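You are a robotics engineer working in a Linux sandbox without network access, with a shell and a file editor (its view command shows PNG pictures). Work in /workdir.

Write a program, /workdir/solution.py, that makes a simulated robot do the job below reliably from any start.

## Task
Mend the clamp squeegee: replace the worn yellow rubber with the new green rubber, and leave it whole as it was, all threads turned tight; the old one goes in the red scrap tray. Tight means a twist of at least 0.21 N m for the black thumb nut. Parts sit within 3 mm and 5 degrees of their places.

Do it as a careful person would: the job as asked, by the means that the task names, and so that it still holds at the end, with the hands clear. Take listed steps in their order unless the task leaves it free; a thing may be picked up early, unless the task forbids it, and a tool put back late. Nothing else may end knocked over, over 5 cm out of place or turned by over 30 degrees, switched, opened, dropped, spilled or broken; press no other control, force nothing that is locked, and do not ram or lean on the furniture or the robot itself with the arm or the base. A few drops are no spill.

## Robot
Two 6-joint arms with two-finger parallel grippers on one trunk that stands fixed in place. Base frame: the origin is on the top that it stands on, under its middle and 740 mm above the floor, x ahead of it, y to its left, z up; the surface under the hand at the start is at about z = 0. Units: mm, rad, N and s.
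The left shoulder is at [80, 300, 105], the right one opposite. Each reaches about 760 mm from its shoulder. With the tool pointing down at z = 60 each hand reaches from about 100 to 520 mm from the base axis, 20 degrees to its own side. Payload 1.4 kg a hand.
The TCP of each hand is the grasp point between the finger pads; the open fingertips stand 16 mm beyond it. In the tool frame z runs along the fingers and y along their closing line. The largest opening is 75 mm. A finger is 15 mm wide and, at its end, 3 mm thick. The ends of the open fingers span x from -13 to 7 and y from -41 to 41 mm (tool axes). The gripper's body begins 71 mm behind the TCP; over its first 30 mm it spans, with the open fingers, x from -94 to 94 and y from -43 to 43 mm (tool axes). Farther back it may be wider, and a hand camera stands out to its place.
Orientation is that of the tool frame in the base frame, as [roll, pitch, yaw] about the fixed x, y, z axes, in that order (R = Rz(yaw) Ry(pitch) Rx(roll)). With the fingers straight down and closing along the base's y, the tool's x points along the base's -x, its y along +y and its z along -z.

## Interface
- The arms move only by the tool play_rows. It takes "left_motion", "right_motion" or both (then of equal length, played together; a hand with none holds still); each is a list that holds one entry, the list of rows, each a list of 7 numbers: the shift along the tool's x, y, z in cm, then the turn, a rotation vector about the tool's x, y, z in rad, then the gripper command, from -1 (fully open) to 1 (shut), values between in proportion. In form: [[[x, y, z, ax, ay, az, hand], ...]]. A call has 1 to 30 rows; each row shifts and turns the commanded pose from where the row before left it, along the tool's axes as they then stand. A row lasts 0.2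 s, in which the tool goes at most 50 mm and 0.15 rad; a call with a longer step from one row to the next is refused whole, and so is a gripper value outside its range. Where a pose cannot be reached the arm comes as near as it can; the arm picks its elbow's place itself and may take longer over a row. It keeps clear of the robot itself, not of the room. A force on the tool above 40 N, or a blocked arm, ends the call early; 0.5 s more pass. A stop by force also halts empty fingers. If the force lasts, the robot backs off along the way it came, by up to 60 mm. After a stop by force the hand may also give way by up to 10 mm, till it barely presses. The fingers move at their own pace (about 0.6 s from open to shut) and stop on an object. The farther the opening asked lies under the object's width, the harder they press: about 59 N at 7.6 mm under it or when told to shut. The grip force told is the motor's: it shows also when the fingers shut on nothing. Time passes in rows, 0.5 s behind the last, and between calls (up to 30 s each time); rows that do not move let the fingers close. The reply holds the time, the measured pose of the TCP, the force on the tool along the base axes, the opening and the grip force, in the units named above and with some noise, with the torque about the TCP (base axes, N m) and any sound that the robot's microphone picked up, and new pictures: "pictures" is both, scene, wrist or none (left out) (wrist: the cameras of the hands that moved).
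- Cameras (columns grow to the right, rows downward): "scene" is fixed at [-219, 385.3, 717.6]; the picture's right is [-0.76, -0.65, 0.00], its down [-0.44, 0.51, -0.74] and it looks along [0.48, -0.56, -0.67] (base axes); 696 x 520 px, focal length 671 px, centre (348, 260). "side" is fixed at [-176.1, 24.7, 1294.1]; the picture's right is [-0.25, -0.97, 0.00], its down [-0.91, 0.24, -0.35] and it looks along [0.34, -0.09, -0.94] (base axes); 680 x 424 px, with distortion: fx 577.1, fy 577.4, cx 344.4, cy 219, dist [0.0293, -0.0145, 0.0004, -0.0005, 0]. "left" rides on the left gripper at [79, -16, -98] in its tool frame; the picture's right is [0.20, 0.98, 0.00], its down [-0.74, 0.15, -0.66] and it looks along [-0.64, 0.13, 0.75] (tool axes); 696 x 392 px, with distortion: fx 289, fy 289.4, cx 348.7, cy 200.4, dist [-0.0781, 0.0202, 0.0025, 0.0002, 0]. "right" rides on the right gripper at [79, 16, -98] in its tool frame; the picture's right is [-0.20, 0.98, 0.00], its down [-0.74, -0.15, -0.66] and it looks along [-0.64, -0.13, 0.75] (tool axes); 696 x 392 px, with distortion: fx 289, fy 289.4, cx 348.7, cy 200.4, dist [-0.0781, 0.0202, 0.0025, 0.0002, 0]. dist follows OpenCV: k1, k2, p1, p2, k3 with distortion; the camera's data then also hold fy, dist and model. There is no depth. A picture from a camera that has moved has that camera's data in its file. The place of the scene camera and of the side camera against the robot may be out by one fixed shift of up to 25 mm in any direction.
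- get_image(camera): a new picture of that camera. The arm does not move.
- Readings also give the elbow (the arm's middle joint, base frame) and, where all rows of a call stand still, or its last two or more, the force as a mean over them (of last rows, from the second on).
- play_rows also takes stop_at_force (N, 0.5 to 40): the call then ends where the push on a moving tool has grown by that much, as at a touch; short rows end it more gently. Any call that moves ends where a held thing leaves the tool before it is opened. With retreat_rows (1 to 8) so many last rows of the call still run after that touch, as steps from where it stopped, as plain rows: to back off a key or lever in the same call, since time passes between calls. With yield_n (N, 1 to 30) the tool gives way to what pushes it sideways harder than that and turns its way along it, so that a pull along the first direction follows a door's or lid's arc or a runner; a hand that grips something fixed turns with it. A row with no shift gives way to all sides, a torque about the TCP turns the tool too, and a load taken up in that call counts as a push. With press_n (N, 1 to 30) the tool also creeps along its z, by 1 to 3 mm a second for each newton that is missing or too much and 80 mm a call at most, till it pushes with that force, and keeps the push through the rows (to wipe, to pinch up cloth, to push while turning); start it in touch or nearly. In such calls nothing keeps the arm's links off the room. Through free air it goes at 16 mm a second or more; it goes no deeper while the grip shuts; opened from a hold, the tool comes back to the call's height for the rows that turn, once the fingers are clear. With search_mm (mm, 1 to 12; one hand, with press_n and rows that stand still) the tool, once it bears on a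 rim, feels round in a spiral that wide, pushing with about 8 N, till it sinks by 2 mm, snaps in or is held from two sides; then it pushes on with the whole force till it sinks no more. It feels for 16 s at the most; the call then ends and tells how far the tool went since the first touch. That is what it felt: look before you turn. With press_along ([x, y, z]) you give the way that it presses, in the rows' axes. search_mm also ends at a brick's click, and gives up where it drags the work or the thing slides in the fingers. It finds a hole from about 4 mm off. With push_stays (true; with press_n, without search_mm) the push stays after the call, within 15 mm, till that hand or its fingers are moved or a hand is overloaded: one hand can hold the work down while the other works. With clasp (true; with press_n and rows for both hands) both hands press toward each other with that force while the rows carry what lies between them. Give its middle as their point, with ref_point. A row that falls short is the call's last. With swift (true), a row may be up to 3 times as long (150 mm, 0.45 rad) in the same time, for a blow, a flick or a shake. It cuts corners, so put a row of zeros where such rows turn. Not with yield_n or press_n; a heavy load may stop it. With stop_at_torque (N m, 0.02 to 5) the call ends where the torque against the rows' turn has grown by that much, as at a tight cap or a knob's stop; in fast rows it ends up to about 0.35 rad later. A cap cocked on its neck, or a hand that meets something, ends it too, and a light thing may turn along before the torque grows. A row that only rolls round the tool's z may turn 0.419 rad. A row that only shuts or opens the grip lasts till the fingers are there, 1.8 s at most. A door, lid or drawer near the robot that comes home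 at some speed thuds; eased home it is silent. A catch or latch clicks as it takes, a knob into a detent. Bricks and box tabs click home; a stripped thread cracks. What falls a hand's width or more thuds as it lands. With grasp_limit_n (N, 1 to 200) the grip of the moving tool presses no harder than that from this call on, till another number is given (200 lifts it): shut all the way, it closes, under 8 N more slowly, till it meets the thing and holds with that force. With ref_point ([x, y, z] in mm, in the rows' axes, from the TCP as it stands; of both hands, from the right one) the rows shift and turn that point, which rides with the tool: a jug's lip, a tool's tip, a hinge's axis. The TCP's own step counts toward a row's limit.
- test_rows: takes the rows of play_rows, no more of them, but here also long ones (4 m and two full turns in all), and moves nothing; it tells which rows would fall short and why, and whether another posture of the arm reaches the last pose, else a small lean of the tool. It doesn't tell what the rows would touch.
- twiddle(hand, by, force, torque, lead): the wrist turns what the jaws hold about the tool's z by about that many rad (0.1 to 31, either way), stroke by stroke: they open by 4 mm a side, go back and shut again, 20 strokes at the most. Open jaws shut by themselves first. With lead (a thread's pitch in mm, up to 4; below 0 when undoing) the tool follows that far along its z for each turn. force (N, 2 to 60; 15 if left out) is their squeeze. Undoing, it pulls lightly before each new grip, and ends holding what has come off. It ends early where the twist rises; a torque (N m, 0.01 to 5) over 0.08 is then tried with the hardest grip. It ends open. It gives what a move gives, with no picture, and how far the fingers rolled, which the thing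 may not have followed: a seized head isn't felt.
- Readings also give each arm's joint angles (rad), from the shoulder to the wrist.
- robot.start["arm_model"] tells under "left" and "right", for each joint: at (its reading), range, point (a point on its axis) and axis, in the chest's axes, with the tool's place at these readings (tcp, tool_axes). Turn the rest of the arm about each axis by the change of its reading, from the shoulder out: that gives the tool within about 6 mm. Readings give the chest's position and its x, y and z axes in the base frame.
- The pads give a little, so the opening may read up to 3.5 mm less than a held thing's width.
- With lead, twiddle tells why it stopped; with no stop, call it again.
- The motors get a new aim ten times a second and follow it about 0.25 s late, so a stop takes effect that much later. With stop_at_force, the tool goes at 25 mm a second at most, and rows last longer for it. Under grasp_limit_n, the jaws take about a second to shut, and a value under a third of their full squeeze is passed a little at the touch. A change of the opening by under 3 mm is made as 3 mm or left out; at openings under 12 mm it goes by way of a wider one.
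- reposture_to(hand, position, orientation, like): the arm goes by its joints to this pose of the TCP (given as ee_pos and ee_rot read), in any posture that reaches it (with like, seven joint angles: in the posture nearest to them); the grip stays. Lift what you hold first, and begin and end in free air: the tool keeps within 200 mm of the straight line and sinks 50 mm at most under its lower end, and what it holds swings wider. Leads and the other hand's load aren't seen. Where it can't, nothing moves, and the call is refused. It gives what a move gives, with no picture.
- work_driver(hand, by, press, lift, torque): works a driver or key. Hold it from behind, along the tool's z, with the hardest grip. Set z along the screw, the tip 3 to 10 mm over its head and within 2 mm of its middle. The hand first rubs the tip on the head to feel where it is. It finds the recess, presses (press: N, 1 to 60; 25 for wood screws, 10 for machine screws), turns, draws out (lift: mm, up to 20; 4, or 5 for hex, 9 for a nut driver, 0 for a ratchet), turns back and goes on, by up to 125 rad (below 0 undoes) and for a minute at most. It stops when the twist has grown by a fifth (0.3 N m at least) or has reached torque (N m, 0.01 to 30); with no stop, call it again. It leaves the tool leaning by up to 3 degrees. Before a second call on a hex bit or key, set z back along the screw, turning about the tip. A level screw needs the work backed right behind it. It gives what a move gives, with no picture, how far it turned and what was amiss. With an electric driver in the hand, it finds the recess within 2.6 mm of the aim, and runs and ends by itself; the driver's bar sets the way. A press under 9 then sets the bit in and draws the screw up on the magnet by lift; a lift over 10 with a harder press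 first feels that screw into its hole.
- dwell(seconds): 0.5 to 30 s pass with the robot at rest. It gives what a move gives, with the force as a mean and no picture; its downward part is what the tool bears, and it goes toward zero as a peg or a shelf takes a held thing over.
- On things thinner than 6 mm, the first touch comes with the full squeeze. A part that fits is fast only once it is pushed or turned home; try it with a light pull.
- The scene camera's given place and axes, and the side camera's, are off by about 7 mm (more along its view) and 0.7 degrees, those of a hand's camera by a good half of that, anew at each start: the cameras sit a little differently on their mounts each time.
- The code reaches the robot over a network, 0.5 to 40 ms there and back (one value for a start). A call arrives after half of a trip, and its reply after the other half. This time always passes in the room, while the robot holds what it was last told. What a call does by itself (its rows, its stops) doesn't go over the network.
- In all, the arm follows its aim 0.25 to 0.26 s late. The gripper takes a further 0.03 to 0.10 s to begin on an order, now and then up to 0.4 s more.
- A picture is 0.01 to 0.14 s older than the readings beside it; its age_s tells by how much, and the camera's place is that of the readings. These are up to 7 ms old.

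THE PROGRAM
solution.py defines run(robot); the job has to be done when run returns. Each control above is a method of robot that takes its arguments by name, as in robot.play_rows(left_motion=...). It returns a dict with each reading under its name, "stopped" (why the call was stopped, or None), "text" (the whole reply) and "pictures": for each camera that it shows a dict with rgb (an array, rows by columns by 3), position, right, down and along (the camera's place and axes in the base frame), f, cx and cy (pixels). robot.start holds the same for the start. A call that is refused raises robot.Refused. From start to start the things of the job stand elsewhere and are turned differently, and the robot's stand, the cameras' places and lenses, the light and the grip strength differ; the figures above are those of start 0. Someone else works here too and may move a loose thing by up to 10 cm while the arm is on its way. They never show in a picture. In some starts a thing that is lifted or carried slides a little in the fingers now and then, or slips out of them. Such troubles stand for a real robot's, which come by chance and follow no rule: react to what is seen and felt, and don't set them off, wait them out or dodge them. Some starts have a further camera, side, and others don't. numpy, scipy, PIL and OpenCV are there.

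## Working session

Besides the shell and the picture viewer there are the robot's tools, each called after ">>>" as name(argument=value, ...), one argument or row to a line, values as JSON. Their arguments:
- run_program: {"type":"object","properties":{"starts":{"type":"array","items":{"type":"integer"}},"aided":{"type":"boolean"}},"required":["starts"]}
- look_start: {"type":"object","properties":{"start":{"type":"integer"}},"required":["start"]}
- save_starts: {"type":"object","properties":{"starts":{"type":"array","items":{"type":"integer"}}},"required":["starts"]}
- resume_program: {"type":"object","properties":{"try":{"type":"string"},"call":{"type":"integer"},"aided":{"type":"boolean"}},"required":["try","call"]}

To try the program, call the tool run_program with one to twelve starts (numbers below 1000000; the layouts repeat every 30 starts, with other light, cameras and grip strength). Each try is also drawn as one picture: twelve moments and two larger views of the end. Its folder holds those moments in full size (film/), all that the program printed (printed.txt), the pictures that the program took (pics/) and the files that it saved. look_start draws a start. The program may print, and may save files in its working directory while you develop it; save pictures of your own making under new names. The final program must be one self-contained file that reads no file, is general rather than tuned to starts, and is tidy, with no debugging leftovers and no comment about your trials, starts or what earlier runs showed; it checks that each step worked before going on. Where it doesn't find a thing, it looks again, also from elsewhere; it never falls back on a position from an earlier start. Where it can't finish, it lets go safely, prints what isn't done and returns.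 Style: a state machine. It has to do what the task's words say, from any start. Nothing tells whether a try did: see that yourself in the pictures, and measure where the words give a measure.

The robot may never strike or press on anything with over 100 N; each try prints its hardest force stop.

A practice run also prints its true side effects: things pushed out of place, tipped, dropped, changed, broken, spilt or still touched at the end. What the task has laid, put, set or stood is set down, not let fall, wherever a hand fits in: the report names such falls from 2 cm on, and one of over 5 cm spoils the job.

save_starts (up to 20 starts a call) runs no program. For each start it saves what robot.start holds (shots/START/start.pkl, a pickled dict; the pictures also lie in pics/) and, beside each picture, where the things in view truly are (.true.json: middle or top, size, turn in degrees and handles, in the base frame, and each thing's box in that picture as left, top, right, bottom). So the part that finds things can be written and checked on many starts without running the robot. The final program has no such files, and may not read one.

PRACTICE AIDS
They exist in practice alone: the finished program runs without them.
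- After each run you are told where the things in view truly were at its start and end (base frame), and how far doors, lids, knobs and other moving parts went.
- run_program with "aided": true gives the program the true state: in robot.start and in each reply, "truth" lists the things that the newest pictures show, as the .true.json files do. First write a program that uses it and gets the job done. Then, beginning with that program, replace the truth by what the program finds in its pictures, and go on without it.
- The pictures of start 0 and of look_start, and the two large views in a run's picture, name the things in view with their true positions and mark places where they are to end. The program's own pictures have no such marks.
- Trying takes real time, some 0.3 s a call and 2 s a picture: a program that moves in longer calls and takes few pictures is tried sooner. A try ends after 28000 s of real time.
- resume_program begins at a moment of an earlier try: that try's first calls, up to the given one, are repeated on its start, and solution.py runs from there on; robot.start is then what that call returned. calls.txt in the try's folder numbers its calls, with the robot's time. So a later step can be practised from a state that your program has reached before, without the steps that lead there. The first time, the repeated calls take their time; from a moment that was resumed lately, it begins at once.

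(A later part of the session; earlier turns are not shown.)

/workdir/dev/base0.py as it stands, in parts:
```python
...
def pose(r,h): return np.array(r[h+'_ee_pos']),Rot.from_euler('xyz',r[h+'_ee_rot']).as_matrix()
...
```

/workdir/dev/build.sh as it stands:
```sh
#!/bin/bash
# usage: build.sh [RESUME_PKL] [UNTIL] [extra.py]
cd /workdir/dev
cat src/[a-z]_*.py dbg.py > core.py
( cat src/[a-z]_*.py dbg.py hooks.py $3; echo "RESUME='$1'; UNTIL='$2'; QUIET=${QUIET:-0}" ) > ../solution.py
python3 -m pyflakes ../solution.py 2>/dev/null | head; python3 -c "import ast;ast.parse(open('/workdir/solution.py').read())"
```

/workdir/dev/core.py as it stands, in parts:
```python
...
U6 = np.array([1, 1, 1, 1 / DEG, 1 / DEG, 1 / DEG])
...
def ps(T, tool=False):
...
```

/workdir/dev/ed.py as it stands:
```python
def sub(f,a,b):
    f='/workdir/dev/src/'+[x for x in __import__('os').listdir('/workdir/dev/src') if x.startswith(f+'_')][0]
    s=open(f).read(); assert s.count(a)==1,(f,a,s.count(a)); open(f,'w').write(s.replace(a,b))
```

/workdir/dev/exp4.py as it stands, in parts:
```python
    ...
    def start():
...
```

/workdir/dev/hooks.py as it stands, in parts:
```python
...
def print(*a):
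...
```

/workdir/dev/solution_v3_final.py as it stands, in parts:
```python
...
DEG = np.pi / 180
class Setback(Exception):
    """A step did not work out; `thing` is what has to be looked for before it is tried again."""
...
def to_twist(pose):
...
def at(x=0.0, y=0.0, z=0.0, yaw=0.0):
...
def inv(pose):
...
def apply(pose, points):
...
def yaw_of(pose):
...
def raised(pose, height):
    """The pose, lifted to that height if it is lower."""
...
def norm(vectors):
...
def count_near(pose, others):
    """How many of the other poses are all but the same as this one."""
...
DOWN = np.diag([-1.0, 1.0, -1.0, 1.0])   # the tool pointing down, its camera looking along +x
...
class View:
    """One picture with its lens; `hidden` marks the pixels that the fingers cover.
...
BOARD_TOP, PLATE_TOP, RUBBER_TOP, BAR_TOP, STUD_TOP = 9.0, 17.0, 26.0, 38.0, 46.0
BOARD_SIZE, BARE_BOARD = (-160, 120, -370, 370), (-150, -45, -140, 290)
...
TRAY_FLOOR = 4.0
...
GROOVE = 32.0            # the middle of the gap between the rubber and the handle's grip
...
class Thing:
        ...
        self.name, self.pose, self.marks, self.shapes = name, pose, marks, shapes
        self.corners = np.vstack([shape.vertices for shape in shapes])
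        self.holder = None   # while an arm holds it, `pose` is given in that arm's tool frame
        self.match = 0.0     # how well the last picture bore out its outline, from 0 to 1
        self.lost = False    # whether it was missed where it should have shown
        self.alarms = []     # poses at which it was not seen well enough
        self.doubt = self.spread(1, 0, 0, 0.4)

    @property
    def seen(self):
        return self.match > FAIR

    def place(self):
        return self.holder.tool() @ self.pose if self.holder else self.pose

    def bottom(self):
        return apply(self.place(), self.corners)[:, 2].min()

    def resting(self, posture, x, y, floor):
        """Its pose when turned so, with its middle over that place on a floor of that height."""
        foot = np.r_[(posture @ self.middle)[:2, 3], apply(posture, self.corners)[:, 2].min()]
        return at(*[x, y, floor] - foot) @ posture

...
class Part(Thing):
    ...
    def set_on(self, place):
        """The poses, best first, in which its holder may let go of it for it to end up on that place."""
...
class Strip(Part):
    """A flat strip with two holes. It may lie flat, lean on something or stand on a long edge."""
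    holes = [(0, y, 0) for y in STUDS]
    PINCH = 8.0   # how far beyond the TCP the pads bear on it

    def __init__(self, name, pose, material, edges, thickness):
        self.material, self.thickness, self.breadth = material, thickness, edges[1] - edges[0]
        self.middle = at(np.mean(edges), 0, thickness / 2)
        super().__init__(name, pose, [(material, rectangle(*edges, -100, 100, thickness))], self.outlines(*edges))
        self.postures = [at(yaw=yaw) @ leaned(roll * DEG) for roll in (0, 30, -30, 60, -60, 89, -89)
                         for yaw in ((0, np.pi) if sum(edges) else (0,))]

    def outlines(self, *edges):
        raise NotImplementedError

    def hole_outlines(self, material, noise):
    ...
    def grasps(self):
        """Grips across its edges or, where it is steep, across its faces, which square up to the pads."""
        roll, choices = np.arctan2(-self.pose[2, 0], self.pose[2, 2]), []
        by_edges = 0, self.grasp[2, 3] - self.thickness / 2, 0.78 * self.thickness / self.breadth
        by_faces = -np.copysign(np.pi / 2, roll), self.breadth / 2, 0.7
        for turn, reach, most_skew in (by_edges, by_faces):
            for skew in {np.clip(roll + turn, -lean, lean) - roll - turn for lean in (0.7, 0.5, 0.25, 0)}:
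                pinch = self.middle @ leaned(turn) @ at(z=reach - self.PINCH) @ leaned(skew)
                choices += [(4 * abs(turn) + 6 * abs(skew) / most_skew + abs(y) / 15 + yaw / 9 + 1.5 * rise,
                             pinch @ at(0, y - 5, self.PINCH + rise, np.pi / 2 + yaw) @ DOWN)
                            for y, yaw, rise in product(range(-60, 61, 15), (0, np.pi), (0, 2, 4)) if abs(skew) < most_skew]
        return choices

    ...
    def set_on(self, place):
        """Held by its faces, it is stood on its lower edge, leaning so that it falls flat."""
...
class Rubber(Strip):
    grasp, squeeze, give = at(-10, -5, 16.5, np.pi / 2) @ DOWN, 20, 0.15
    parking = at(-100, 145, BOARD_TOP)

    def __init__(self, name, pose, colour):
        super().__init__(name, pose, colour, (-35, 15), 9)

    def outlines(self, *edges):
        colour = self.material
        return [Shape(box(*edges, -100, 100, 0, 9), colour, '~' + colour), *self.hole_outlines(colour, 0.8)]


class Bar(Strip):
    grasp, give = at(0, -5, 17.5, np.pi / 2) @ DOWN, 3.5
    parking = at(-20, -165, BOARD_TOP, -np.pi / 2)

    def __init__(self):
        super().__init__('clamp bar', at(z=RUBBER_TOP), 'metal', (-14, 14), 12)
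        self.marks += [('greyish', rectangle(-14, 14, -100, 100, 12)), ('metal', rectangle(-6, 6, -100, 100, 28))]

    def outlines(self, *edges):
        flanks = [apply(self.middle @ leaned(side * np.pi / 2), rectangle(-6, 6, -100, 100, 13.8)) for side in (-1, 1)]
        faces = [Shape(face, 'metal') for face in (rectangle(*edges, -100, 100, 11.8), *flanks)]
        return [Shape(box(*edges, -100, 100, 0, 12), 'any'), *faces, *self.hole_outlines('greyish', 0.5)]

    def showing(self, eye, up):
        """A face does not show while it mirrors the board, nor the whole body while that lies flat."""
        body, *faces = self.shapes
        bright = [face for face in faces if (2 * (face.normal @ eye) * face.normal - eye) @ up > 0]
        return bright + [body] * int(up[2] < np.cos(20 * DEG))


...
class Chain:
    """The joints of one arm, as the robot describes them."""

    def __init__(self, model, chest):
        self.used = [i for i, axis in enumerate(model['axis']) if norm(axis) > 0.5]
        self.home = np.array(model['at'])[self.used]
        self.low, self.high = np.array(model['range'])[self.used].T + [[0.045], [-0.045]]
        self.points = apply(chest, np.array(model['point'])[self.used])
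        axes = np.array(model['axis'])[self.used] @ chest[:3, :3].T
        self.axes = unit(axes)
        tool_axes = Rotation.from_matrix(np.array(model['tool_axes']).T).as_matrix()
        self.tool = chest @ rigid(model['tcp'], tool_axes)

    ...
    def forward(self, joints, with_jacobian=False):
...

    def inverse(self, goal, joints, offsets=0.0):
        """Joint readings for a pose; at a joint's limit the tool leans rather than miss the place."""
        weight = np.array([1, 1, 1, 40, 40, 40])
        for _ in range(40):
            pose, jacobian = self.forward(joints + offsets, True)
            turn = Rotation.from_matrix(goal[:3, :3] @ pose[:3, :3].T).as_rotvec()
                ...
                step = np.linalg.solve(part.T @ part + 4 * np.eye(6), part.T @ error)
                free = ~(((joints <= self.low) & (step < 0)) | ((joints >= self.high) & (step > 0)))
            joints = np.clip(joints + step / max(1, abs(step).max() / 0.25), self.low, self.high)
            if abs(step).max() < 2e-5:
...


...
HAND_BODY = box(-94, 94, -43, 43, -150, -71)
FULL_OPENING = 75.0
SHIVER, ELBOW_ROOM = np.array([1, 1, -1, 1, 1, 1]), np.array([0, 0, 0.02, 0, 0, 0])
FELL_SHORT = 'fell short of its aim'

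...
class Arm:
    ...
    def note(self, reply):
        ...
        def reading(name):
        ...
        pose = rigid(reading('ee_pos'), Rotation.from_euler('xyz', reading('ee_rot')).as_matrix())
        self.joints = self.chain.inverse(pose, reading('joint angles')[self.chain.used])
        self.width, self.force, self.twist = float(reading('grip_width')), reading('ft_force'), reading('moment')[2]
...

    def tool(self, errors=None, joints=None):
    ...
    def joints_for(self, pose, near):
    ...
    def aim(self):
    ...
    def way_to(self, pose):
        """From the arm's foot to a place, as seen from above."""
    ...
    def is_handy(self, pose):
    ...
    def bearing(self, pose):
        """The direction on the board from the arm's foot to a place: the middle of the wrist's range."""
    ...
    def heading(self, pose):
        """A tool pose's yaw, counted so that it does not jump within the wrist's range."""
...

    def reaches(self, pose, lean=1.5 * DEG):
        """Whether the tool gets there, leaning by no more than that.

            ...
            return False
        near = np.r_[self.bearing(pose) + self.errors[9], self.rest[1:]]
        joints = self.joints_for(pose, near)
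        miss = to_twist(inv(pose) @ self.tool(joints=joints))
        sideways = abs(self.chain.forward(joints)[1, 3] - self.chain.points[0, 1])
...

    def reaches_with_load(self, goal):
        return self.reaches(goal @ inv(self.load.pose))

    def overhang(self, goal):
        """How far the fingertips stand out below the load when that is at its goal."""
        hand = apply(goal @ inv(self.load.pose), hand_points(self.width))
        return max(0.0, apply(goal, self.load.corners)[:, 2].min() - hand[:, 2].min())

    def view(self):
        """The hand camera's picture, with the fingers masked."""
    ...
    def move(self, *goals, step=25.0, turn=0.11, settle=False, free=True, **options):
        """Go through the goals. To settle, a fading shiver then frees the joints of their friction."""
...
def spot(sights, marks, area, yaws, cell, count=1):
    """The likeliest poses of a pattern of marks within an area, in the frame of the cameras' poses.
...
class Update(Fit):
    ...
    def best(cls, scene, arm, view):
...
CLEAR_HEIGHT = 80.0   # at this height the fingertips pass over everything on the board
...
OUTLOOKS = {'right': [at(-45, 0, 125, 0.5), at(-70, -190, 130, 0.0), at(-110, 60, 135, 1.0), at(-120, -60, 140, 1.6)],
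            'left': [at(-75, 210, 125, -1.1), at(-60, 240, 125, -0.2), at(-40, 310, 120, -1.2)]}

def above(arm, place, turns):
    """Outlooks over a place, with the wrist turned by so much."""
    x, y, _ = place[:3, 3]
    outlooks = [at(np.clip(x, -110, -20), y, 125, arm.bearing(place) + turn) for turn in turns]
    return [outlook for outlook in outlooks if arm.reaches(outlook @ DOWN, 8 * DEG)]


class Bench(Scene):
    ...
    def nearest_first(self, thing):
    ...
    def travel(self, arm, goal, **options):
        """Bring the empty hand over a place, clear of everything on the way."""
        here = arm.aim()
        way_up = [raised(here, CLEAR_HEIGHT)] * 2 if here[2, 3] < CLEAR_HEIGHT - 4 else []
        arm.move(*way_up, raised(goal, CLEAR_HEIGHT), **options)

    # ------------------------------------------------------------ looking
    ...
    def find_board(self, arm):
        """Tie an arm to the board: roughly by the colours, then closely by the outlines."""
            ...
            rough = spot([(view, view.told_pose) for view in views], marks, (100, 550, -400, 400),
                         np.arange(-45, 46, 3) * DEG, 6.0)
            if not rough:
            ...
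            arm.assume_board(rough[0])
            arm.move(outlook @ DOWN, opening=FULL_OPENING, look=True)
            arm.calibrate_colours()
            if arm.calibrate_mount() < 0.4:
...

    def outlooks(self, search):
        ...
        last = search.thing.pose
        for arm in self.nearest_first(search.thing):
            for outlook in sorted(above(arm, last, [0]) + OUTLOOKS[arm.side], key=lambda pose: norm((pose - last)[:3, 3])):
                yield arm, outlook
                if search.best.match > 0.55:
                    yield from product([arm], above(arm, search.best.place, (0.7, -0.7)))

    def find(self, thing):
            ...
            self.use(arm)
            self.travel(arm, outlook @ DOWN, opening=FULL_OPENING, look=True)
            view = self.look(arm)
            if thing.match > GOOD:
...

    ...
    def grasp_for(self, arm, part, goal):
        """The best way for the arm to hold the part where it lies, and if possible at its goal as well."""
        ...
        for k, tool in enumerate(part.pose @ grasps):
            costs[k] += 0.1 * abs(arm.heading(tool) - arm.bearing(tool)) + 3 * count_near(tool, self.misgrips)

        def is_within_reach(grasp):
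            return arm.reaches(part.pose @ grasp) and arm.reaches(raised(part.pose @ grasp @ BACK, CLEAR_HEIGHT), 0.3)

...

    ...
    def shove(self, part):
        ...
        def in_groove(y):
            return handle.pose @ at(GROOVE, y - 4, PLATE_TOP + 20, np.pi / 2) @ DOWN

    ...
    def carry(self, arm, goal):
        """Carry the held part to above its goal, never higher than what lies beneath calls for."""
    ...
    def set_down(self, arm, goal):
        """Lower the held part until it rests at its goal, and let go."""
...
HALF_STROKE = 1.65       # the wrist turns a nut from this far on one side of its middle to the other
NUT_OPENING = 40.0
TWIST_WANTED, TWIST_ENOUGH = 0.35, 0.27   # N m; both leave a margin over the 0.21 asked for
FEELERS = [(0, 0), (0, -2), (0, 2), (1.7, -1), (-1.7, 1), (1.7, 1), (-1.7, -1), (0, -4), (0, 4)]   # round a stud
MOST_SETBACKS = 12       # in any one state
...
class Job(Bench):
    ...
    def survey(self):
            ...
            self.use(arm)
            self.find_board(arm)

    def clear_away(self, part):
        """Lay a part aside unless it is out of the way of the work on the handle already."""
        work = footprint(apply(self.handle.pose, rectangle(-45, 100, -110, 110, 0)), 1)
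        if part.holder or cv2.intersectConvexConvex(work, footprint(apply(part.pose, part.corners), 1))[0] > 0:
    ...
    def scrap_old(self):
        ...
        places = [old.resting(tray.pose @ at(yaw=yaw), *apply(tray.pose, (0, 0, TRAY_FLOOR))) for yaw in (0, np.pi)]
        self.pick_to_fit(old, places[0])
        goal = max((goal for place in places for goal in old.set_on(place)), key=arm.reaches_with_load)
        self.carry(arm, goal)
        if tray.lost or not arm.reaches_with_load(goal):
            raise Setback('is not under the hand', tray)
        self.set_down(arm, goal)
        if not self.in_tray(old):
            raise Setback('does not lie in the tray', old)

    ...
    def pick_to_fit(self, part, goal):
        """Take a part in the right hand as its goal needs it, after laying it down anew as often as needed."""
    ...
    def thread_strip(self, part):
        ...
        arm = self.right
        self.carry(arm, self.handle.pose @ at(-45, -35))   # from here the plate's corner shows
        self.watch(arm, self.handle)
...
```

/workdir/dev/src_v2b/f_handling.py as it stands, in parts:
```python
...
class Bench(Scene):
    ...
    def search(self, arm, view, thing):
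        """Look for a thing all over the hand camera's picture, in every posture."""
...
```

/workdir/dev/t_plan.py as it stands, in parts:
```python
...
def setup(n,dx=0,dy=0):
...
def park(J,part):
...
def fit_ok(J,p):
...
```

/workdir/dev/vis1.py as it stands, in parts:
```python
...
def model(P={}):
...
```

View /workdir/tmp/m.png

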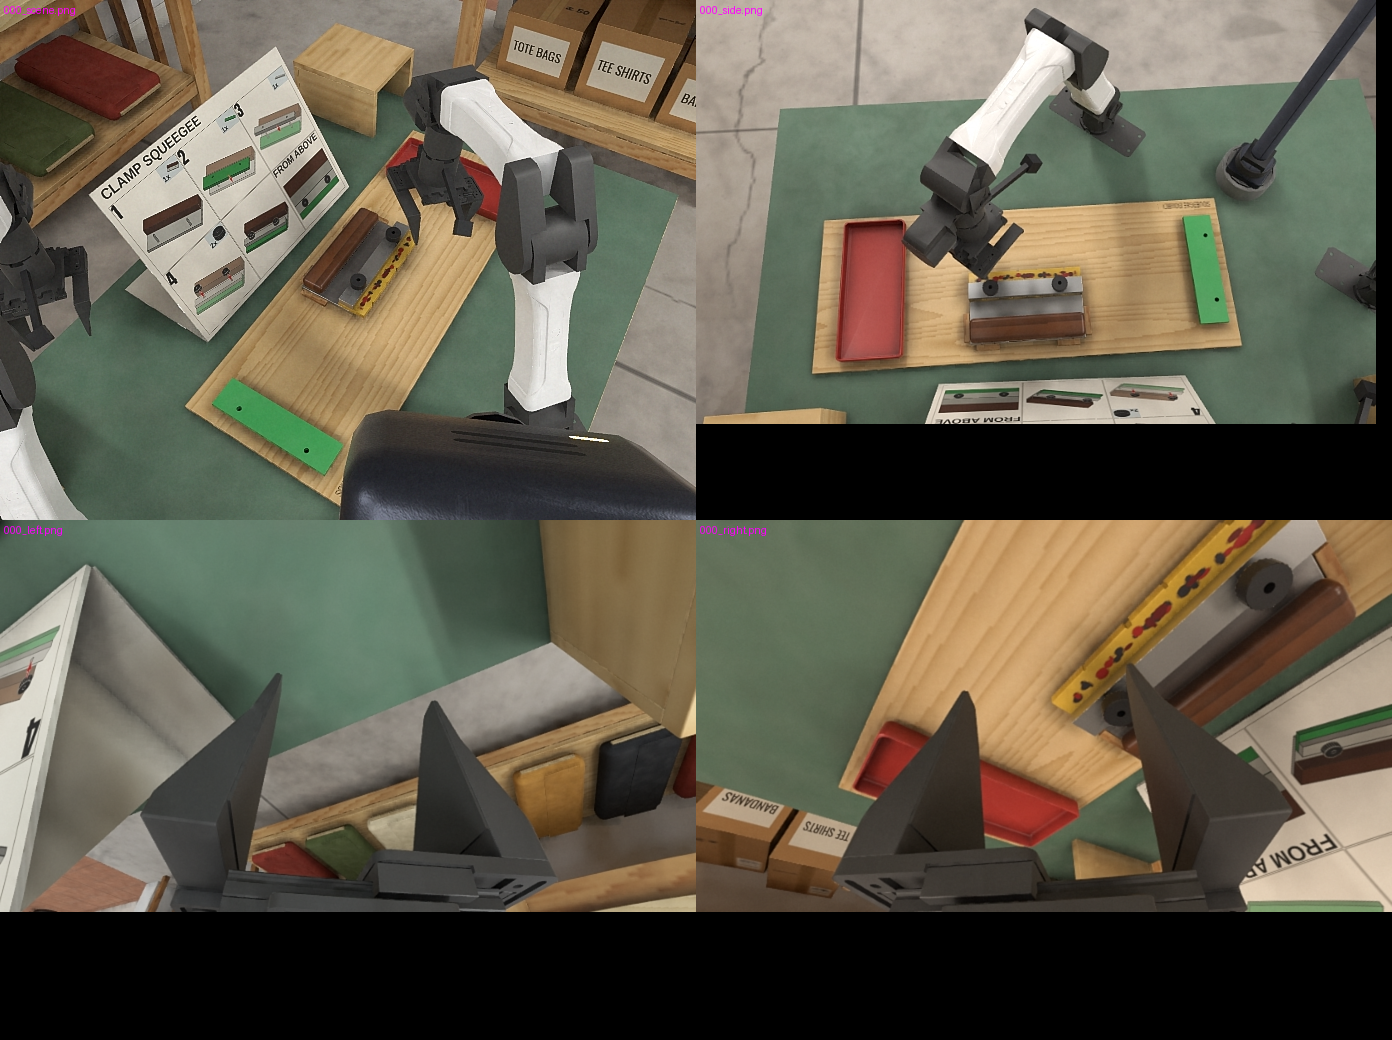

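```bash
cd /workdir/dev && python3 - <<'E'
import glob,cv2,numpy as np
fs=sorted(glob.glob('../runs/040_start25/film/*'))
a=cv2.imread(fs[0],0); print(a.shape)
for f in fs:
    b=cv2.imread(f,0)
    if b is None or b.shape!=a.shape: continue
    s=a.shape[1]/696
    sl=np.s_[int(130*s):int(250*s),int(90*s):int(210*s)]
    print(f.split('/')[-1],np.round(cv2.phaseCorrelate(np.float32(a[sl]),np.float32(b[sl]))[0],1))
E
cat > t_far.py <<'E'
from t_plan import *
J=setup(25); A=J.right
print(A.chain.low,A.chain.high,A.chain.points[0], A.rest)
def miss(A,pose):
    near = np.r_[A.bearing(pose) + A.errors[9], A.rest[1:]]
    j=A.joints_for(pose,near); m=to_twist(inv(pose)@A.tool(joints=j))*U6
    return f'r{norm(A.way_to(pose)):.0f} miss {m.round(1)} j {j.round(2)}'
old,tray=J.old,J.tray
places = [old.resting(tray.pose @ at(yaw=yaw), *apply(tray.pose, (0, 0, TRAY_FLOOR))) for yaw in (0, np.pi)]
g=J.grasp_for(A,old,places[0]); print(ps(g,1))
print('pick',miss(A,old.pose@g))
for p in places:
  for y in (-60,-30,0,30,60):
    for z in (0,30,60): print(y,z,miss(A,at(z=z)@p@at(y=y)@g))
for r in range(400,640,30):
  for z in (30,80,125):
    P=inv(at(*A.errors[6:]))@at(A.chain.points[0][0]+r,-300,z)@DOWN
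    print(z,miss(A,P))
E
python3 t_far.py
```

```text
(400, 640)
00_0s.png [0. 0.]
01_42s.png [-0.3 -0.7]
02_85s.png [-0.3 -0.7]
03_127s.png [-0.3 -0.7]
04_185s.png [-0.3 -0.7]
05_263s.png [-0.3 -0.7]
06_371s.png [-0.3 -0.7]
07_509s.png [-0.3 -0.7]
08_710s.png [ 1.5 -1.2]
09_833s.png [ 1.7 -1.3]
10_981s.png [ 4.8 -1.7]
11_1093s.png [ 4.7 -1.7]
[-2.54 -1.49  0.08 -1.49  0.08 -2.01] [2.97 2.01 3.01 1.49 3.06 2.01] [  59.8 -300.1   64.1] [0.01 0.46 1.27 1.44 1.56 0.01]
(-10.0 -5.0 16.5 | 0.0 0.0 90.0)
pick r379 miss [-0.  0.  0.  0.  0.  0.] j [ 0.34  0.39  1.72  1.03  1.57 -1.93]
-60 0 r509 miss [ 0.3  0.5  0.2  4.9 -3.1 -0.8] j [-0.26  1.18  0.37  1.49  1.58 -0.97]
-60 30 r509 miss [ 0.5  0.7  0.4  7.1 -4.4 -1.1] j [-0.25  1.1   0.4   1.49  1.58 -0.97]
-60 60 r509 miss [ 0.6  0.8  0.6  9.8 -5.9 -1.5] j [-0.25  1.03  0.42  1.49  1.58 -0.98]
-30 0 r525 miss [ 0.7  0.8  0.4  7.7 -5.4 -1.4] j [-0.21  1.24  0.24  1.49  1.58 -0.93]
-30 30 r525 miss [ 0.8  1.   0.5  9.8 -6.8 -1.7] j [-0.21  1.17  0.27  1.49  1.58 -0.94]
-30 60 r525 miss [ 0.9  1.2  0.8 12.3 -8.3 -2.1] j [-0.21  1.1   0.29  1.49  1.58 -0.94]
0 0 r542 miss [ 5.3  6.3  7.7  9.3 -7.5 -0.9] j [-0.17  1.21  0.35  1.38  1.57 -0.88]
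0 30 r542 miss [ 5.   5.9  9.7 11.2 -9.  -1.1] j [-0.17  1.14  0.38  1.38  1.58 -0.89]
0 60 r542 miss [  4.8   5.7  11.5  13.4 -10.6  -1.3] j [-0.17  1.07  0.4   1.37  1.58 -0.89]
30 0 r561 miss [16.8 18.4 11.1  9.3 -8.1 -1.1] j [-0.13  1.22  0.33  1.37  1.57 -0.85]
30 30 r561 miss [ 14.4  15.8  13.1  11.5 -10.   -1.3] j [-0.13  1.17  0.33  1.38  1.58 -0.85]
30 60 r561 miss [ 13.   14.2  15.2  13.8 -11.9  -1.5] j [-0.13  1.12  0.33  1.38  1.58 -0.86]
60 0 r580 miss [31.4 32.2 14.6  8.9 -8.4 -1.1] j [-0.09  1.23  0.33  1.37  1.57 -0.81]
60 30 r580 miss [ 28.9  29.7  17.5  10.9 -10.4  -1.1] j [-0.09  1.18  0.33  1.37  1.57 -0.81]
60 60 r580 miss [ 27.3  28.1  20.6  13.  -12.4  -1.2] j [-0.09  1.13  0.33  1.37  1.57 -0.81]
-60 0 r587 miss [ -9.8 -11.8   5.2  -6.6   7.7 -12.1] j [-0.22  1.18  0.44  1.36  1.52  2.01]
-60 30 r587 miss [ -8.6 -10.1   4.8  -9.    9.4 -12.1] j [-0.22  1.1   0.47  1.35  1.51  2.01]
-60 60 r587 miss [ -1.4  -0.7   1.7 -13.9  11.1 -12.3] j [-0.22  1.12  0.33  1.39  1.53  2.01]
-30 0 r567 miss [-1.  -0.4  0.3 -5.6  6.6 -9.7] j [-0.26  1.25  0.25  1.49  1.52  2.01]
-30 30 r567 miss [-1.1 -0.6  0.5 -7.6  7.8 -9.7] j [-0.26  1.18  0.28  1.49  1.52  2.01]
-30 60 r567 miss [-1.3 -0.8  0.7 -9.9  9.2 -9.8] j [-0.26  1.12  0.3   1.49  1.52  2.01]
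0 0 r548 miss [-0.6 -0.1  0.2 -2.7  4.2 -7.2] j [-0.31  1.18  0.4   1.49  1.53  2.01]
0 30 r548 miss [-0.7 -0.3  0.3 -4.9  5.5 -7.2] j [-0.31  1.1   0.43  1.49  1.53  2.01]
0 60 r548 miss [-0.8 -0.5  0.5 -7.3  7.  -7.2] j [-0.31  1.04  0.44  1.49  1.53  2.01]
30 0 r531 miss [-0.3  0.   0.1 -0.4  2.  -4.6] j [-0.35  1.11  0.52  1.49  1.54  2.01]
30 30 r531 miss [-0.4 -0.1  0.2 -2.7  3.4 -4.6] j [-0.35  1.04  0.54  1.49  1.54  2.01]
30 60 r531 miss [-0.5 -0.3  0.4 -5.3  5.  -4.6] j [-0.35  0.97  0.56  1.49  1.54  2.01]
60 0 r514 miss [-0.1  0.1  0.   0.3  0.6 -2. ] j [-0.39  1.    0.72  1.42  1.56  2.01]
60 30 r514 miss [-0.2 -0.   0.1 -1.   1.4 -2. ] j [-0.39  0.98  0.64  1.49  1.56  2.01]
60 60 r514 miss [-0.3 -0.2  0.3 -3.7  3.  -1.9] j [-0.4   0.91  0.66  1.49  1.55  2.01]
30 r400 miss [ 0. -0.  0. -0. -0.  0.] j [0.   0.72 1.22 1.2  1.57 0.  ]
80 r400 miss [ 0. -0.  0. -0. -0.  0.] j [0.   0.71 1.04 1.39 1.57 0.  ]
125 r400 miss [ 0.2 -0.   0.3 -0.  -3.4 -0. ] j [0.   0.67 0.92 1.49 1.57 0.  ]
30 r430 miss [ 0. -0.  0. -0. -0.  0.] j [0.   0.87 0.96 1.31 1.57 0.  ]
80 r430 miss [ 0.1 -0.   0.1 -0.  -1.1 -0. ] j [0.   0.87 0.77 1.49 1.57 0.  ]
125 r430 miss [ 0.5 -0.   0.5 -0.  -7.2 -0. ] j [0.   0.76 0.77 1.49 1.57 0.  ]
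30 r460 miss [ 0.  -0.   0.  -0.  -0.4 -0. ] j [0.   1.08 0.56 1.49 1.57 0.  ]
80 r460 miss [ 0.5 -0.   0.3 -0.  -5.8  0. ] j [0.   0.95 0.6  1.49 1.57 0.  ]
125 r460 miss [  0.9  -0.    0.8  -0.  -11.5  -0. ] j [0.   0.85 0.6  1.49 1.57 0.  ]
30 r490 miss [ 0.6 -0.   0.3 -0.  -6.2 -0. ] j [0.   1.18 0.37 1.49 1.57 0.  ]
80 r490 miss [  1.1  -0.    0.6  -0.  -11.1   0. ] j [0.   1.05 0.41 1.49 1.57 0.  ]
125 r490 miss [  1.5  -0.    1.   -0.  -16.4  -0. ] j [0.   0.95 0.41 1.49 1.57 0.  ]
30 r520 miss [  7.4  -0.    9.   -0.  -11.2   0. ] j [0.   1.18 0.39 1.37 1.57 0.  ]
80 r520 miss [  6.5  -0.   11.4  -0.  -15.8   0. ] j [0.   1.06 0.44 1.37 1.57 0.  ]
125 r520 miss [  5.9  -0.   14.4  -0.  -20.6   0. ] j [0.   0.97 0.44 1.37 1.57 0.  ]
30 r550 miss [ 29.1  -0.   13.1  -0.  -12.6   0. ] j [0.   1.22 0.33 1.37 1.57 0.  ]
80 r550 miss [ 23.9  -0.   17.6  -0.  -17.6   0. ] j [0.   1.13 0.33 1.38 1.57 0.  ]
125 r550 miss [ 22.4   0.   22.   -0.  -22.1   0. ] j [0.   1.05 0.33 1.38 1.57 0.  ]
30 r580 miss [ 57.9   0.   17.   -0.  -12.5   0. ] j [0.   1.23 0.33 1.37 1.57 0.  ]
80 r580 miss [ 53.1   0.   23.6  -0.  -17.2   0. ] j [0.   1.14 0.33 1.37 1.57 0.  ]
125 r580 miss [ 51.2   0.   29.9  -0.  -21.5   0. ] j [0.   1.07 0.33 1.37 1.57 0.  ]
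30 r610 miss [ 74.3   0.   19.   -0.  -15.5   0. ] j [0.   1.23 0.33 1.31 1.57 0.  ]
80 r610 miss [ 79.2   0.1  28.   -0.  -17.7   0. ] j [0.   1.15 0.33 1.35 1.57 0.  ]
125 r610 miss [ 80.5   0.1  36.5  -0.1 -20.9   0.1] j [0.   1.08 0.33 1.37 1.57 0.  ]
```

```bash
cd /workdir/dev && cat > t_el.py <<'E'
from t_plan import *
J=setup(25); A=J.right
for e in np.arange(0.05,0.9,0.08):
    j=np.array([0,1.1,e,1.4,1.57,0]); P,Jac=A.chain.forward(j,True)
    print(round(e,2), round(np.linalg.det(Jac)/1e6,2))
# rough board poses with wider yaw range
import os
for n in sorted(map(int,os.listdir('../shots'))):
    st=pickle.load(open(f'../shots/{n}/start.pkl','rb'))
    T={}
    for f in glob.glob(f'../shots/{n}/pics/*.true.json'):
        t=json.load(open(f)); t=t['things'] if isinstance(t,dict) else t
        T.update({x['name']:x for x in t if 'centre' in x})
    b=T['clamp bar']; true=at(*b['centre'][:2],0,(b['yaw']+90)*DEG)
    marks = [(material, apply(thing.pose, face)) for thing in (J.board, J.handle, J.tray, J.old, J.new) for material, face in thing.marks]
    o=[]
    for allc in (0,1):
      for lim in (45,90):
        views=[View(p) for c,p in st['pictures'].items() if allc or c in('left','right')]
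        r=spot([(v,v.told_pose) for v in views],marks,(100,550,-400,400),np.arange(-lim,lim+1,3)*DEG,6.0)
        o.append('none' if not r else '(%4.0f %4.0f %3.0f)'%(*(inv(true)@r[0])[:2,3],yaw_of(inv(true)@r[0])/DEG))
    print(n,*o)
E
python3 t_el.py
```

```text
0.05 6.24
0.13 3.67
0.21 1.01
0.29 -1.7
0.37 -4.43
0.45 -7.13
0.53 -9.75
0.61 -12.25
0.69 -14.6
0.77 -16.76
0.85 -18.69
0 (   4   -3   2) (   4   -3   2) (  10    9  -1) (  10    9  -1)
1 (   5   -4  -4) (   5   -4  -4) (   4    8  -1) (   4    8  -1)
2 (   8   13  -4) (   8   13  -4) ( -15    5  -1) ( -15    5  -1)
3 (  -2   -5  -2) (  -2   -5  -2) (  10    0   1) (  10    0   1)
4 (   7    7  -3) (   7    7  -3) (  -5    1   0) (  -5    1   0)
5 (   5   13  -3) (   5   13  -3) (   5   13   0) (   5   13   0)
6 (   5   -0  -2) (   5   -0  -2) ( -29  -17   1) ( -29  -17   1)
7 (   8   -1   0) (   8   -1   0) ( -11    9   0) ( -11    9   0)
8 (  -5   -7   1) (  -5   -7   1) ( -18  -18   1) ( -18  -18   1)
9 ( -13   -9  -1) ( -13   -9  -1) (   7    8  -1) (   7    8  -1)
10 (   5   -0  -2) (   5   -0  -2) (  -2   -6   1) (  -2   -6   1)
11 (   9   -7   0) (   9   -7   0) (  -3  -12   0) (  -3  -12   0)
12 (  -5   -5  -3) (  -5   -5  -3) (  20   -1   0) (  20   -1   0)
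13 (  -6    1   0) (  -6    1   0) ( -43   17  -3) ( -43   17  -3)
14 (   8   -3  -2) (   8   -3  -2) (  -9   15  -2) (  -9   15  -2)
15 (   4   -0  -2) (   4   -0  -2) (  -7    7   1) (  -7    7   1)
16 (   6   -4  -3) (   6   -4  -3) (  -1  -16   0) (  -1  -16   0)
17 (   6   -3  -1) (   6   -3  -1) (  -1   15  -1) (  -1   15  -1)
18 (  13   -1  -3) (  13   -1  -3) ( -29    5   0) ( -29    5   0)
19 (   0   -7   1) (   0   -7   1) (   6   -7   1) (   6   -7   1)
20 ( -14    9  -2) ( -14    9  -2) (  -2    9  -2) (  -2    9  -2)
21 (   7   -5  -2) (   7   -5  -2) (  13   -4   1) (  13   -4   1)
22 (   6   -4  -2) (   6   -4  -2) (   6  -10   1) (   6  -10   1)
23 (  -1   -3  -1) (  -1   -3  -1) ( -13   -3  -1) ( -13   -3  -1)
24 (  -1   -0   1) (  -1   -0   1) (  -1  -12   1) (  -1  -12   1)
25 ( -23    5   2) ( -23    5   2) (   8   -5  -1) (   8   -5  -1)
26 (  -1   -8  -3) (  -1   -8  -3) (  17   -3   0) (  17   -3   0)
27 ( -10  -16   0) ( -10  -16   0) ( -15   -9  -3) ( -15   -9  -3)
28 (   7    2   0) (   7    2   0) (  -5   -2   0) (  -5   -2   0)
29 (  -3   -2  -1) (  -3   -2  -1) (  -1   16  -1) (  -1   16  -1)
55 ( -24   14   2) ( -24   14   2) (  12   -9  -1) (  12   -9  -1)
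85 ( -24   14   2) ( -24   14   2) (  -7   15  -1) (  -7   15  -1)
94 (   1   -5  -3) (   1   -5  -3) (   7    7   0) (   7    7   0)
101 (  10   -1   0) (  10   -1   0) ( -19    8  -3) ( -19    8  -3)
115 ( -19    1   2) ( -19    1   2) ( -10    2  -1) ( -10    2  -1)
```

```bash
cd /workdir/dev && cat > e1.py <<'E'
from ed import sub
# --- elbow, readings
sub('d', '''    """The joints of one arm, as the robot describes them."""
''', '''    """The joints of one arm, as the robot describes them."""
    LEAST_ELBOW = 0.48   # any straighter, and the arm is hard to steer
''')
sub('d', '''        self.points = apply(chest, np.array(model['point'])[self.used])
''', '''        self.low[2] = self.LEAST_ELBOW
        self.points = apply(chest, np.array(model['point'])[self.used])
''')
sub('d', "def inverse(self, goal, joints, offsets=0.0):", "def inverse(self, goal, joints, offsets=0.0, slack=0.0):")
sub('d', "        weight = np.array([1, 1, 1, 40, 40, 40])\n", "        weight, low, high = np.array([1, 1, 1, 40, 40, 40]), self.low - slack, self.high + slack\n")
sub('d', "free = ~(((joints <= self.low) & (step < 0)) | ((joints >= self.high) & (step > 0)))", "free = ~(((joints <= low) & (step < 0)) | ((joints >= high) & (step > 0)))")
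sub('d', "abs(step).max() / 0.25), self.low, self.high)", "abs(step).max() / 0.25), low, high)")
sub('d', "reading('joint angles')[self.chain.used])", "reading('joint angles')[self.chain.used], slack=0.2)")
sub('d', '''    def reaches(self, pose, lean=1.5 * DEG):
''', '''    def posture_for(self, pose):
        return self.joints_for(pose, np.r_[self.bearing(pose) + self.errors[9], self.rest[1:]])

    def attained(self, pose):
        """The pose that the tool takes when it is sent there; at the end of its reach it leans outward."""
        return self.tool(joints=self.posture_for(pose))

    def shortfall(self, pose):
        """The angle by which the tool misses a pose, beyond what does no harm."""
        return max(0.0, norm(to_twist(inv(pose) @ self.attained(pose))[3:]) - SLIGHT_LEAN)

    def reaches(self, pose, lean=SLIGHT_LEAN):
''')
sub('d', '''        near = np.r_[self.bearing(pose) + self.errors[9], self.rest[1:]]
        joints = self.joints_for(pose, near)
''', '''        joints = self.posture_for(pose)
''')
sub('d', "FULL_OPENING = 75.0\n", "FULL_OPENING = 75.0\nSLIGHT_LEAN = 1.5 * DEG\n")
sub('d', '''    def reaches_with_load(self, goal):
        return self.reaches(goal @ inv(self.load.pose))
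''', '''    def reaches_with_load(self, goal, lean=SLIGHT_LEAN):
        return self.reaches(goal @ inv(self.load.pose), lean)
''')
# --- mirrored grasp
sub('c', '''    PINCH = 8.0   # how far beyond the TCP the pads bear on it
''', '''    PINCH = 8.0   # how far beyond the TCP the pads bear on it
    facing = 1    # which way along its y axis the hand's camera looks while it is fitted
''')
sub('c', '''    def outlines(self, *edges):
        raise NotImplementedError
''', '''    @property
    def grasp(self):
        return at(self.middle[0, 3], -5 * self.facing, self.grasp_height, self.facing * np.pi / 2) @ DOWN

    def outlines(self, *edges):
        raise NotImplementedError
''')
sub('c', "by_edges = 0, self.grasp[2, 3] - self.thickness / 2,", "by_edges = 0, self.grasp_height - self.thickness / 2,")
sub('c', "pinch @ at(0, y - 5, self.PINCH + rise, np.pi / 2 + yaw) @ DOWN)", "pinch @ at(0, y - 5 * self.facing, self.PINCH + rise, self.facing * np.pi / 2 + yaw) @ DOWN)")
sub('c', "grasp, squeeze, give = at(-10, -5, 16.5, np.pi / 2) @ DOWN, 20, 0.15", "grasp_height, squeeze, give = 16.5, 20, 0.15")
sub('c', "grasp, give = at(0, -5, 17.5, np.pi / 2) @ DOWN, 3.5", "grasp_height, give = 17.5, 3.5")
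sub('f', "return handle.pose @ at(GROOVE, y - 4, PLATE_TOP + 20, np.pi / 2) @ DOWN", "return handle.pose @ at(GROOVE, y, PLATE_TOP + 20, self.bar.facing * np.pi / 2) @ at(-4) @ DOWN")
sub('g', '''            self.find_board(arm)

''', '''            self.find_board(arm)
        for strip in (self.old, self.new, self.bar):
            strip.facing = np.copysign(1, self.right.bearing(self.handle.pose))

''')
sub('g', "self.handle.pose @ at(-45, -35))", "self.handle.pose @ at(-45, -35 * part.facing))")
# --- leaflet, outlooks
sub('f', '''        """Bring the empty hand over a place, clear of everything on the way."""
        here = arm.aim()
        way_up = [raised(here, CLEAR_HEIGHT)] * 2 if here[2, 3] < CLEAR_HEIGHT - 4 else []
        arm.move(*way_up, raised(goal, CLEAR_HEIGHT), **options)
''', '''        """Bring the empty hand over a place, above everything on the board and round the leaflet behind it."""
        start, end = raised(arm.aim(), CLEAR_HEIGHT), raised(goal, CLEAR_HEIGHT)
        way_up = [start] * 2 if arm.aim()[2, 3] < CLEAR_HEIGHT - 4 else []
        detour = [at(BOARD_SIZE[1] - pose[0, 3]) @ pose for pose in (start, end) if pose[0, 3] > BOARD_SIZE[1]]
        arm.move(*way_up, *detour, end, **options)
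''')
sub('f', "            arm.move(outlook @ DOWN, opening=FULL_OPENING, look=True)\n", "            self.travel(arm, outlook @ DOWN, opening=FULL_OPENING, look=True)\n")
sub('f', "np.arange(-45, 46, 3) * DEG, 6.0)", "np.arange(-90, 91, 3) * DEG, 6.0)")
sub('f', '''def above(arm, place, turns):
    """Outlooks over a place, with the wrist turned by so much."""
''', '''def above(arm, place, turns, lean):
    """Outlooks over a place, with the wrist turned by so much and the tool leaning by no more than that."""
''')
sub('f', "arm.reaches(outlook @ DOWN, 8 * DEG)]", "arm.reaches(outlook @ DOWN, lean)]")
sub('f', '''        for arm in self.nearest_first(search.thing):
            for outlook in sorted(above(arm, last, [0]) + OUTLOOKS[arm.side], key=lambda pose: norm((pose - last)[:3, 3])):
''', '''        for arm, lean in zip(self.nearest_first(search.thing), (30 * DEG, 8 * DEG)):
            outlooks = above(arm, last, [0], lean) + OUTLOOKS[arm.side]
            for outlook in sorted(outlooks, key=lambda pose: norm((pose - last)[:3, 3])):
''')
sub('f', "above(arm, search.best.place, (0.7, -0.7)))", "above(arm, search.best.place, (0.7, -0.7), lean))")
# --- far tray
sub('f', '''            costs[k] += 0.1 * abs(arm.heading(tool) - arm.bearing(tool)) + 3 * count_near(tool, self.misgrips)
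''', '''            costs[k] += 0.1 * abs(arm.heading(tool) - arm.bearing(tool)) + 3 * count_near(tool, self.misgrips)
        if part is self.old and not arm.is_handy(goal):
            costs += [50 * min(arm.shortfall(tool), 0.25) for tool in goal @ grasps]
''')
sub('g', '''        self.pick_to_fit(old, places[0])
        goal = max((goal for place in places for goal in old.set_on(place)), key=arm.reaches_with_load)
        self.carry(arm, goal)
        if tray.lost or not arm.reaches_with_load(goal):
            raise Setback('is not under the hand', tray)
        self.set_down(arm, goal)
''', '''        self.pick_to_fit(old, min(places, key=lambda place: arm.shortfall(place @ old.grasp)))
        tool = min((goal @ inv(old.pose) for place in places for goal in old.set_on(place)),
                   key=lambda tool: (not arm.reaches(tool, TRAY_LEAN), arm.shortfall(tool)))
        goal = tool @ old.pose
        self.carry(arm, goal)
        if tray.lost or not arm.reaches(tool, TRAY_LEAN):
            raise Setback('is not under the hand', tray)
        self.set_down(arm, arm.attained_with_load(goal))
''')
sub('d', '''    def reaches_with_load(self, goal, lean=SLIGHT_LEAN):
        return self.reaches(goal @ inv(self.load.pose), lean)
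''', '''    def reaches_with_load(self, goal):
        return self.reaches(goal @ inv(self.load.pose))

    def attained_with_load(self, goal):
        """The pose in which the load comes to rest on the floor of its goal."""
        part = self.load
        posture = self.attained(goal @ inv(part.pose)) @ part.pose
        return part.resting(posture, *(goal @ part.middle)[:2, 3], apply(goal, part.corners)[:, 2].min())
''')
sub('g', "NUT_OPENING = 40.0\n", "NUT_OPENING = 40.0\nTRAY_LEAN = 10 * DEG     # by how much the worn rubber may be askew when it is laid in a tray that is hard to reach\n")
E
python3 e1.py && ./build.sh && cat > t_far.py <<'E'
from t_plan import *
def miss(A,pose):
    j=A.posture_for(pose); m=to_twist(inv(pose)@A.tool(joints=j))*U6
    return f'r{norm(A.way_to(pose)):.0f} miss {m.round(1)} j {j.round(2)}'
rng=np.random.default_rng(0)
for k in range(12):
    J=setup(25); A=J.right
    if k: A.errors[:6]=rng.normal(0,2*DEG,6)
    for s in (J.old,J.new,J.bar): s.facing=np.copysign(1,A.bearing(J.handle.pose))
    o=[park(J,p) for p in (*J.nuts,J.bar)]
    old,tray=J.old,J.tray
    places = [old.resting(tray.pose @ at(yaw=yaw), *apply(tray.pose, (0, 0, TRAY_FLOOR))) for yaw in (0, np.pi)]
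    t=time.time(); g=J.grasp_for(A,old,min(places,key=lambda p:A.shortfall(p@old.grasp))); t=time.time()-t
    p=min(places,key=lambda p:A.shortfall(p@g))
    print(o); print('  ',ps(g,1),round(t,1),miss(A,p@g),len(above(A,tray.pose,[0,.7,-.7],30*DEG)))
    old.pose=p
    print('  ','direct' if fit_ok(J,J.new) else park(J,J.new),[fit_ok(J,p) for p in (J.new,J.bar,*J.nuts)], miss(A,at(-20,-270,125,A.bearing(tray.pose))@DOWN))
E
python3 t_far.py
```

```text
['r y2 -> -70,-45,15 (0.0s)', 'r y1 -> -85,15,-15 (0.1s)', 'r y5 -> -65,135,-30 (1.0s)']
   (-10.0 -55.0 16.5 | 0.0 0.0 -90.0) 0.3 r514 miss [-0.1  0.1  0.   0.3  0.6 -2. ] j [-0.39  1.    0.72  1.42  1.56  2.01] 0
   direct [np.True_, np.True_, np.True_, np.True_] r545 miss [ 45.    3.    2.9   9.9 -22.9  58.2] j [-0.18  0.92  0.48  1.49  1.91  1.03]
['r y2 -> -70,-45,15 (0.0s)', 'r y1 -> -85,15,-15 (0.1s)', 'r y5 -> -65,135,-30 (0.9s)']
   (-10.0 -55.0 16.5 | 0.0 0.0 -90.0) 0.3 r514 miss [-0.1  0.   0.   0.2  0.4 -1.4] j [-0.4   1.    0.71  1.41  1.58  2.01] 0
   direct [np.True_, np.True_, np.True_, np.True_] r545 miss [ 44.8   3.1   3.1  18.5 -28.8  60. ] j [-0.12  0.93  0.48  1.49  2.12  1.11]
['r y2 -> -70,-45,15 (0.0s)', 'r y1 -> -85,15,-15 (0.1s)', 'r y5 -> -65,135,-30 (0.9s)']
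   (-10.0 -55.0 16.5 | 0.0 0.0 -90.0) 0.2 r514 miss [-0.1  0.   0.   0.3  0.6 -2. ] j [-0.44  0.97  0.75  1.46  1.58  2.01] 0
   direct [np.True_, np.True_, np.True_, np.True_] r545 miss [ 42.3   2.1   2.6   0.5 -18.9  40.7] j [-0.28  0.9   0.48  1.49  1.71  0.69]
['r y2 -> -70,-45,15 (0.0s)', 'r y1 -> -85,15,-15 (0.1s)', 'r y5 -> -65,135,-30 (0.9s)']
   (-10.0 -55.0 16.5 | 0.0 0.0 -90.0) 0.2 r514 miss [-0.1  0.1  0.   0.4  0.7 -2.6] j [-0.31  1.01  0.76  1.45  1.58  2.01] 0
   direct [np.True_, np.True_, np.True_, np.True_] r545 miss [ 42.7   2.2   2.6   1.  -18.8  43.4] j [-0.16  0.95  0.48  1.49  1.72  0.75]
['r y2 -> -70,-45,15 (0.0s)', 'r y1 -> -85,15,-15 (0.1s)', 'r y5 -> -65,135,-30 (1.0s)']
   (-10.0 -55.0 16.5 | 0.0 0.0 -90.0) 0.3 r514 miss [-0.1  0.   0.   0.2  0.4 -1.4] j [-0.41  0.96  0.73  1.37  1.59  2.01] 0
   direct [np.True_, np.True_, np.True_, np.True_] r545 miss [  2.9  -0.    1.6  -0.  -28.3  -0. ] j [-0.24  0.91  0.48  1.18  1.59 -0.01]
['r y2 -> -70,-45,15 (0.0s)', 'r y1 -> -85,15,-15 (0.1s)', 'r y5 -> -65,135,-30 (1.0s)']
   (-10.0 -55.0 16.5 | 0.0 0.0 -90.0) 0.2 r514 miss [-0.1  0.   0.   0.2  0.5 -1.7] j [-0.42  1.    0.75  1.45  1.58  2.01] 0
   direct [np.True_, np.True_, np.True_, np.True_] r545 miss [ 42.9   2.3   2.6   1.2 -18.9  44.8] j [-0.27  0.93  0.48  1.49  1.72  0.75]
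['r y2 -> -70,-45,15 (0.0s)', 'r y1 -> -85,15,-15 (0.1s)', 'r y5 -> -65,135,-30 (1.0s)']
   (-10.0 -55.0 16.5 | 0.0 0.0 -90.0) 0.3 r514 miss [-0.1  0.   0.   0.2  0.4 -1.4] j [-0.36  1.    0.73  1.4   1.56  2.01] 0
   direct [np.True_, np.True_, np.True_, np.True_] r545 miss [ 44.7   3.    3.1  18.5 -28.5  59.5] j [-0.09  0.95  0.48  1.49  2.09  1.1 ]
['r y2 -> -70,-45,15 (0.0s)', 'r y1 -> -85,15,-15 (0.1s)', 'r y5 -> -65,135,-30 (1.0s)']
   (-10.0 -40.0 16.5 | 0.0 0.0 -90.0) 0.3 r522 miss [-0.   0.   0.   0.1  0.2 -0.7] j [-0.34  1.06  0.59  1.42  1.61  2.01] 0
   direct [np.True_, np.True_, np.True_, np.True_] r545 miss [  2.9  -0.    1.6  -0.  -28.6  -0. ] j [-0.2   0.93  0.48  1.15  1.61 -0.05]
['r y2 -> -70,-45,15 (0.0s)', 'r y1 -> -85,15,-15 (0.1s)', 'r y5 -> -65,135,-30 (1.0s)']
   (-10.0 -40.0 16.5 | 0.0 0.0 -90.0) 0.3 r522 miss [-0. -0.  0. -0.  0.  0.] j [-0.41  1.03  0.61  1.48  1.52  2.01] 0
   direct [np.True_, np.True_, np.True_, np.True_] r545 miss [ 44.9   2.9   2.8   7.7 -21.7  57.2] j [-0.24  0.89  0.48  1.49  1.81  0.94]
['r y2 -> -70,-45,15 (0.0s)', 'r y1 -> -85,15,-15 (0.1s)', 'r y5 -> -65,135,-30 (1.0s)']
   (-10.0 -55.0 16.5 | 0.0 0.0 -90.0) 0.2 r514 miss [-0.   0.   0.   0.1  0.3 -0.9] j [-0.45  0.95  0.72  1.46  1.57  2.01] 0
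   direct [np.True_, np.True_, np.True_, np.True_] r545 miss [ 43.6   2.5   2.7   2.2 -19.3  49.4] j [-0.29  0.87  0.48  1.49  1.74  0.82]
['r y2 -> -70,-45,15 (0.0s)', 'r y1 -> -85,15,-15 (0.1s)', 'r y5 -> -65,135,-30 (1.0s)']
   (-10.0 -55.0 16.5 | 0.0 0.0 -90.0) 0.3 r514 miss [-0.2  0.1  0.   0.5  0.9 -3.2] j [-0.35  0.99  0.7   1.4   1.59  2.01] 0
   direct [np.True_, np.True_, np.True_, np.True_] r545 miss [  2.9  -0.    1.6  -0.  -28.5  -0. ] j [-0.18  0.92  0.48  1.19  1.61  0.02]
['r y2 -> -70,-45,15 (0.0s)', 'r y1 -> -85,15,-15 (0.1s)', 'r y5 -> -65,135,-30 (1.0s)']
   (-10.0 -55.0 16.5 | 0.0 0.0 -90.0) 0.3 r514 miss [-0.1  0.1  0.   0.4  0.7 -2.5] j [-0.38  1.04  0.66  1.44  1.55  2.01] 0
   direct [np.True_, np.True_, np.True_, np.True_] r545 miss [ 45.    3.1   3.2  18.6 -29.4  60.9] j [-0.1   0.95  0.48  1.49  2.1   1.15]
```

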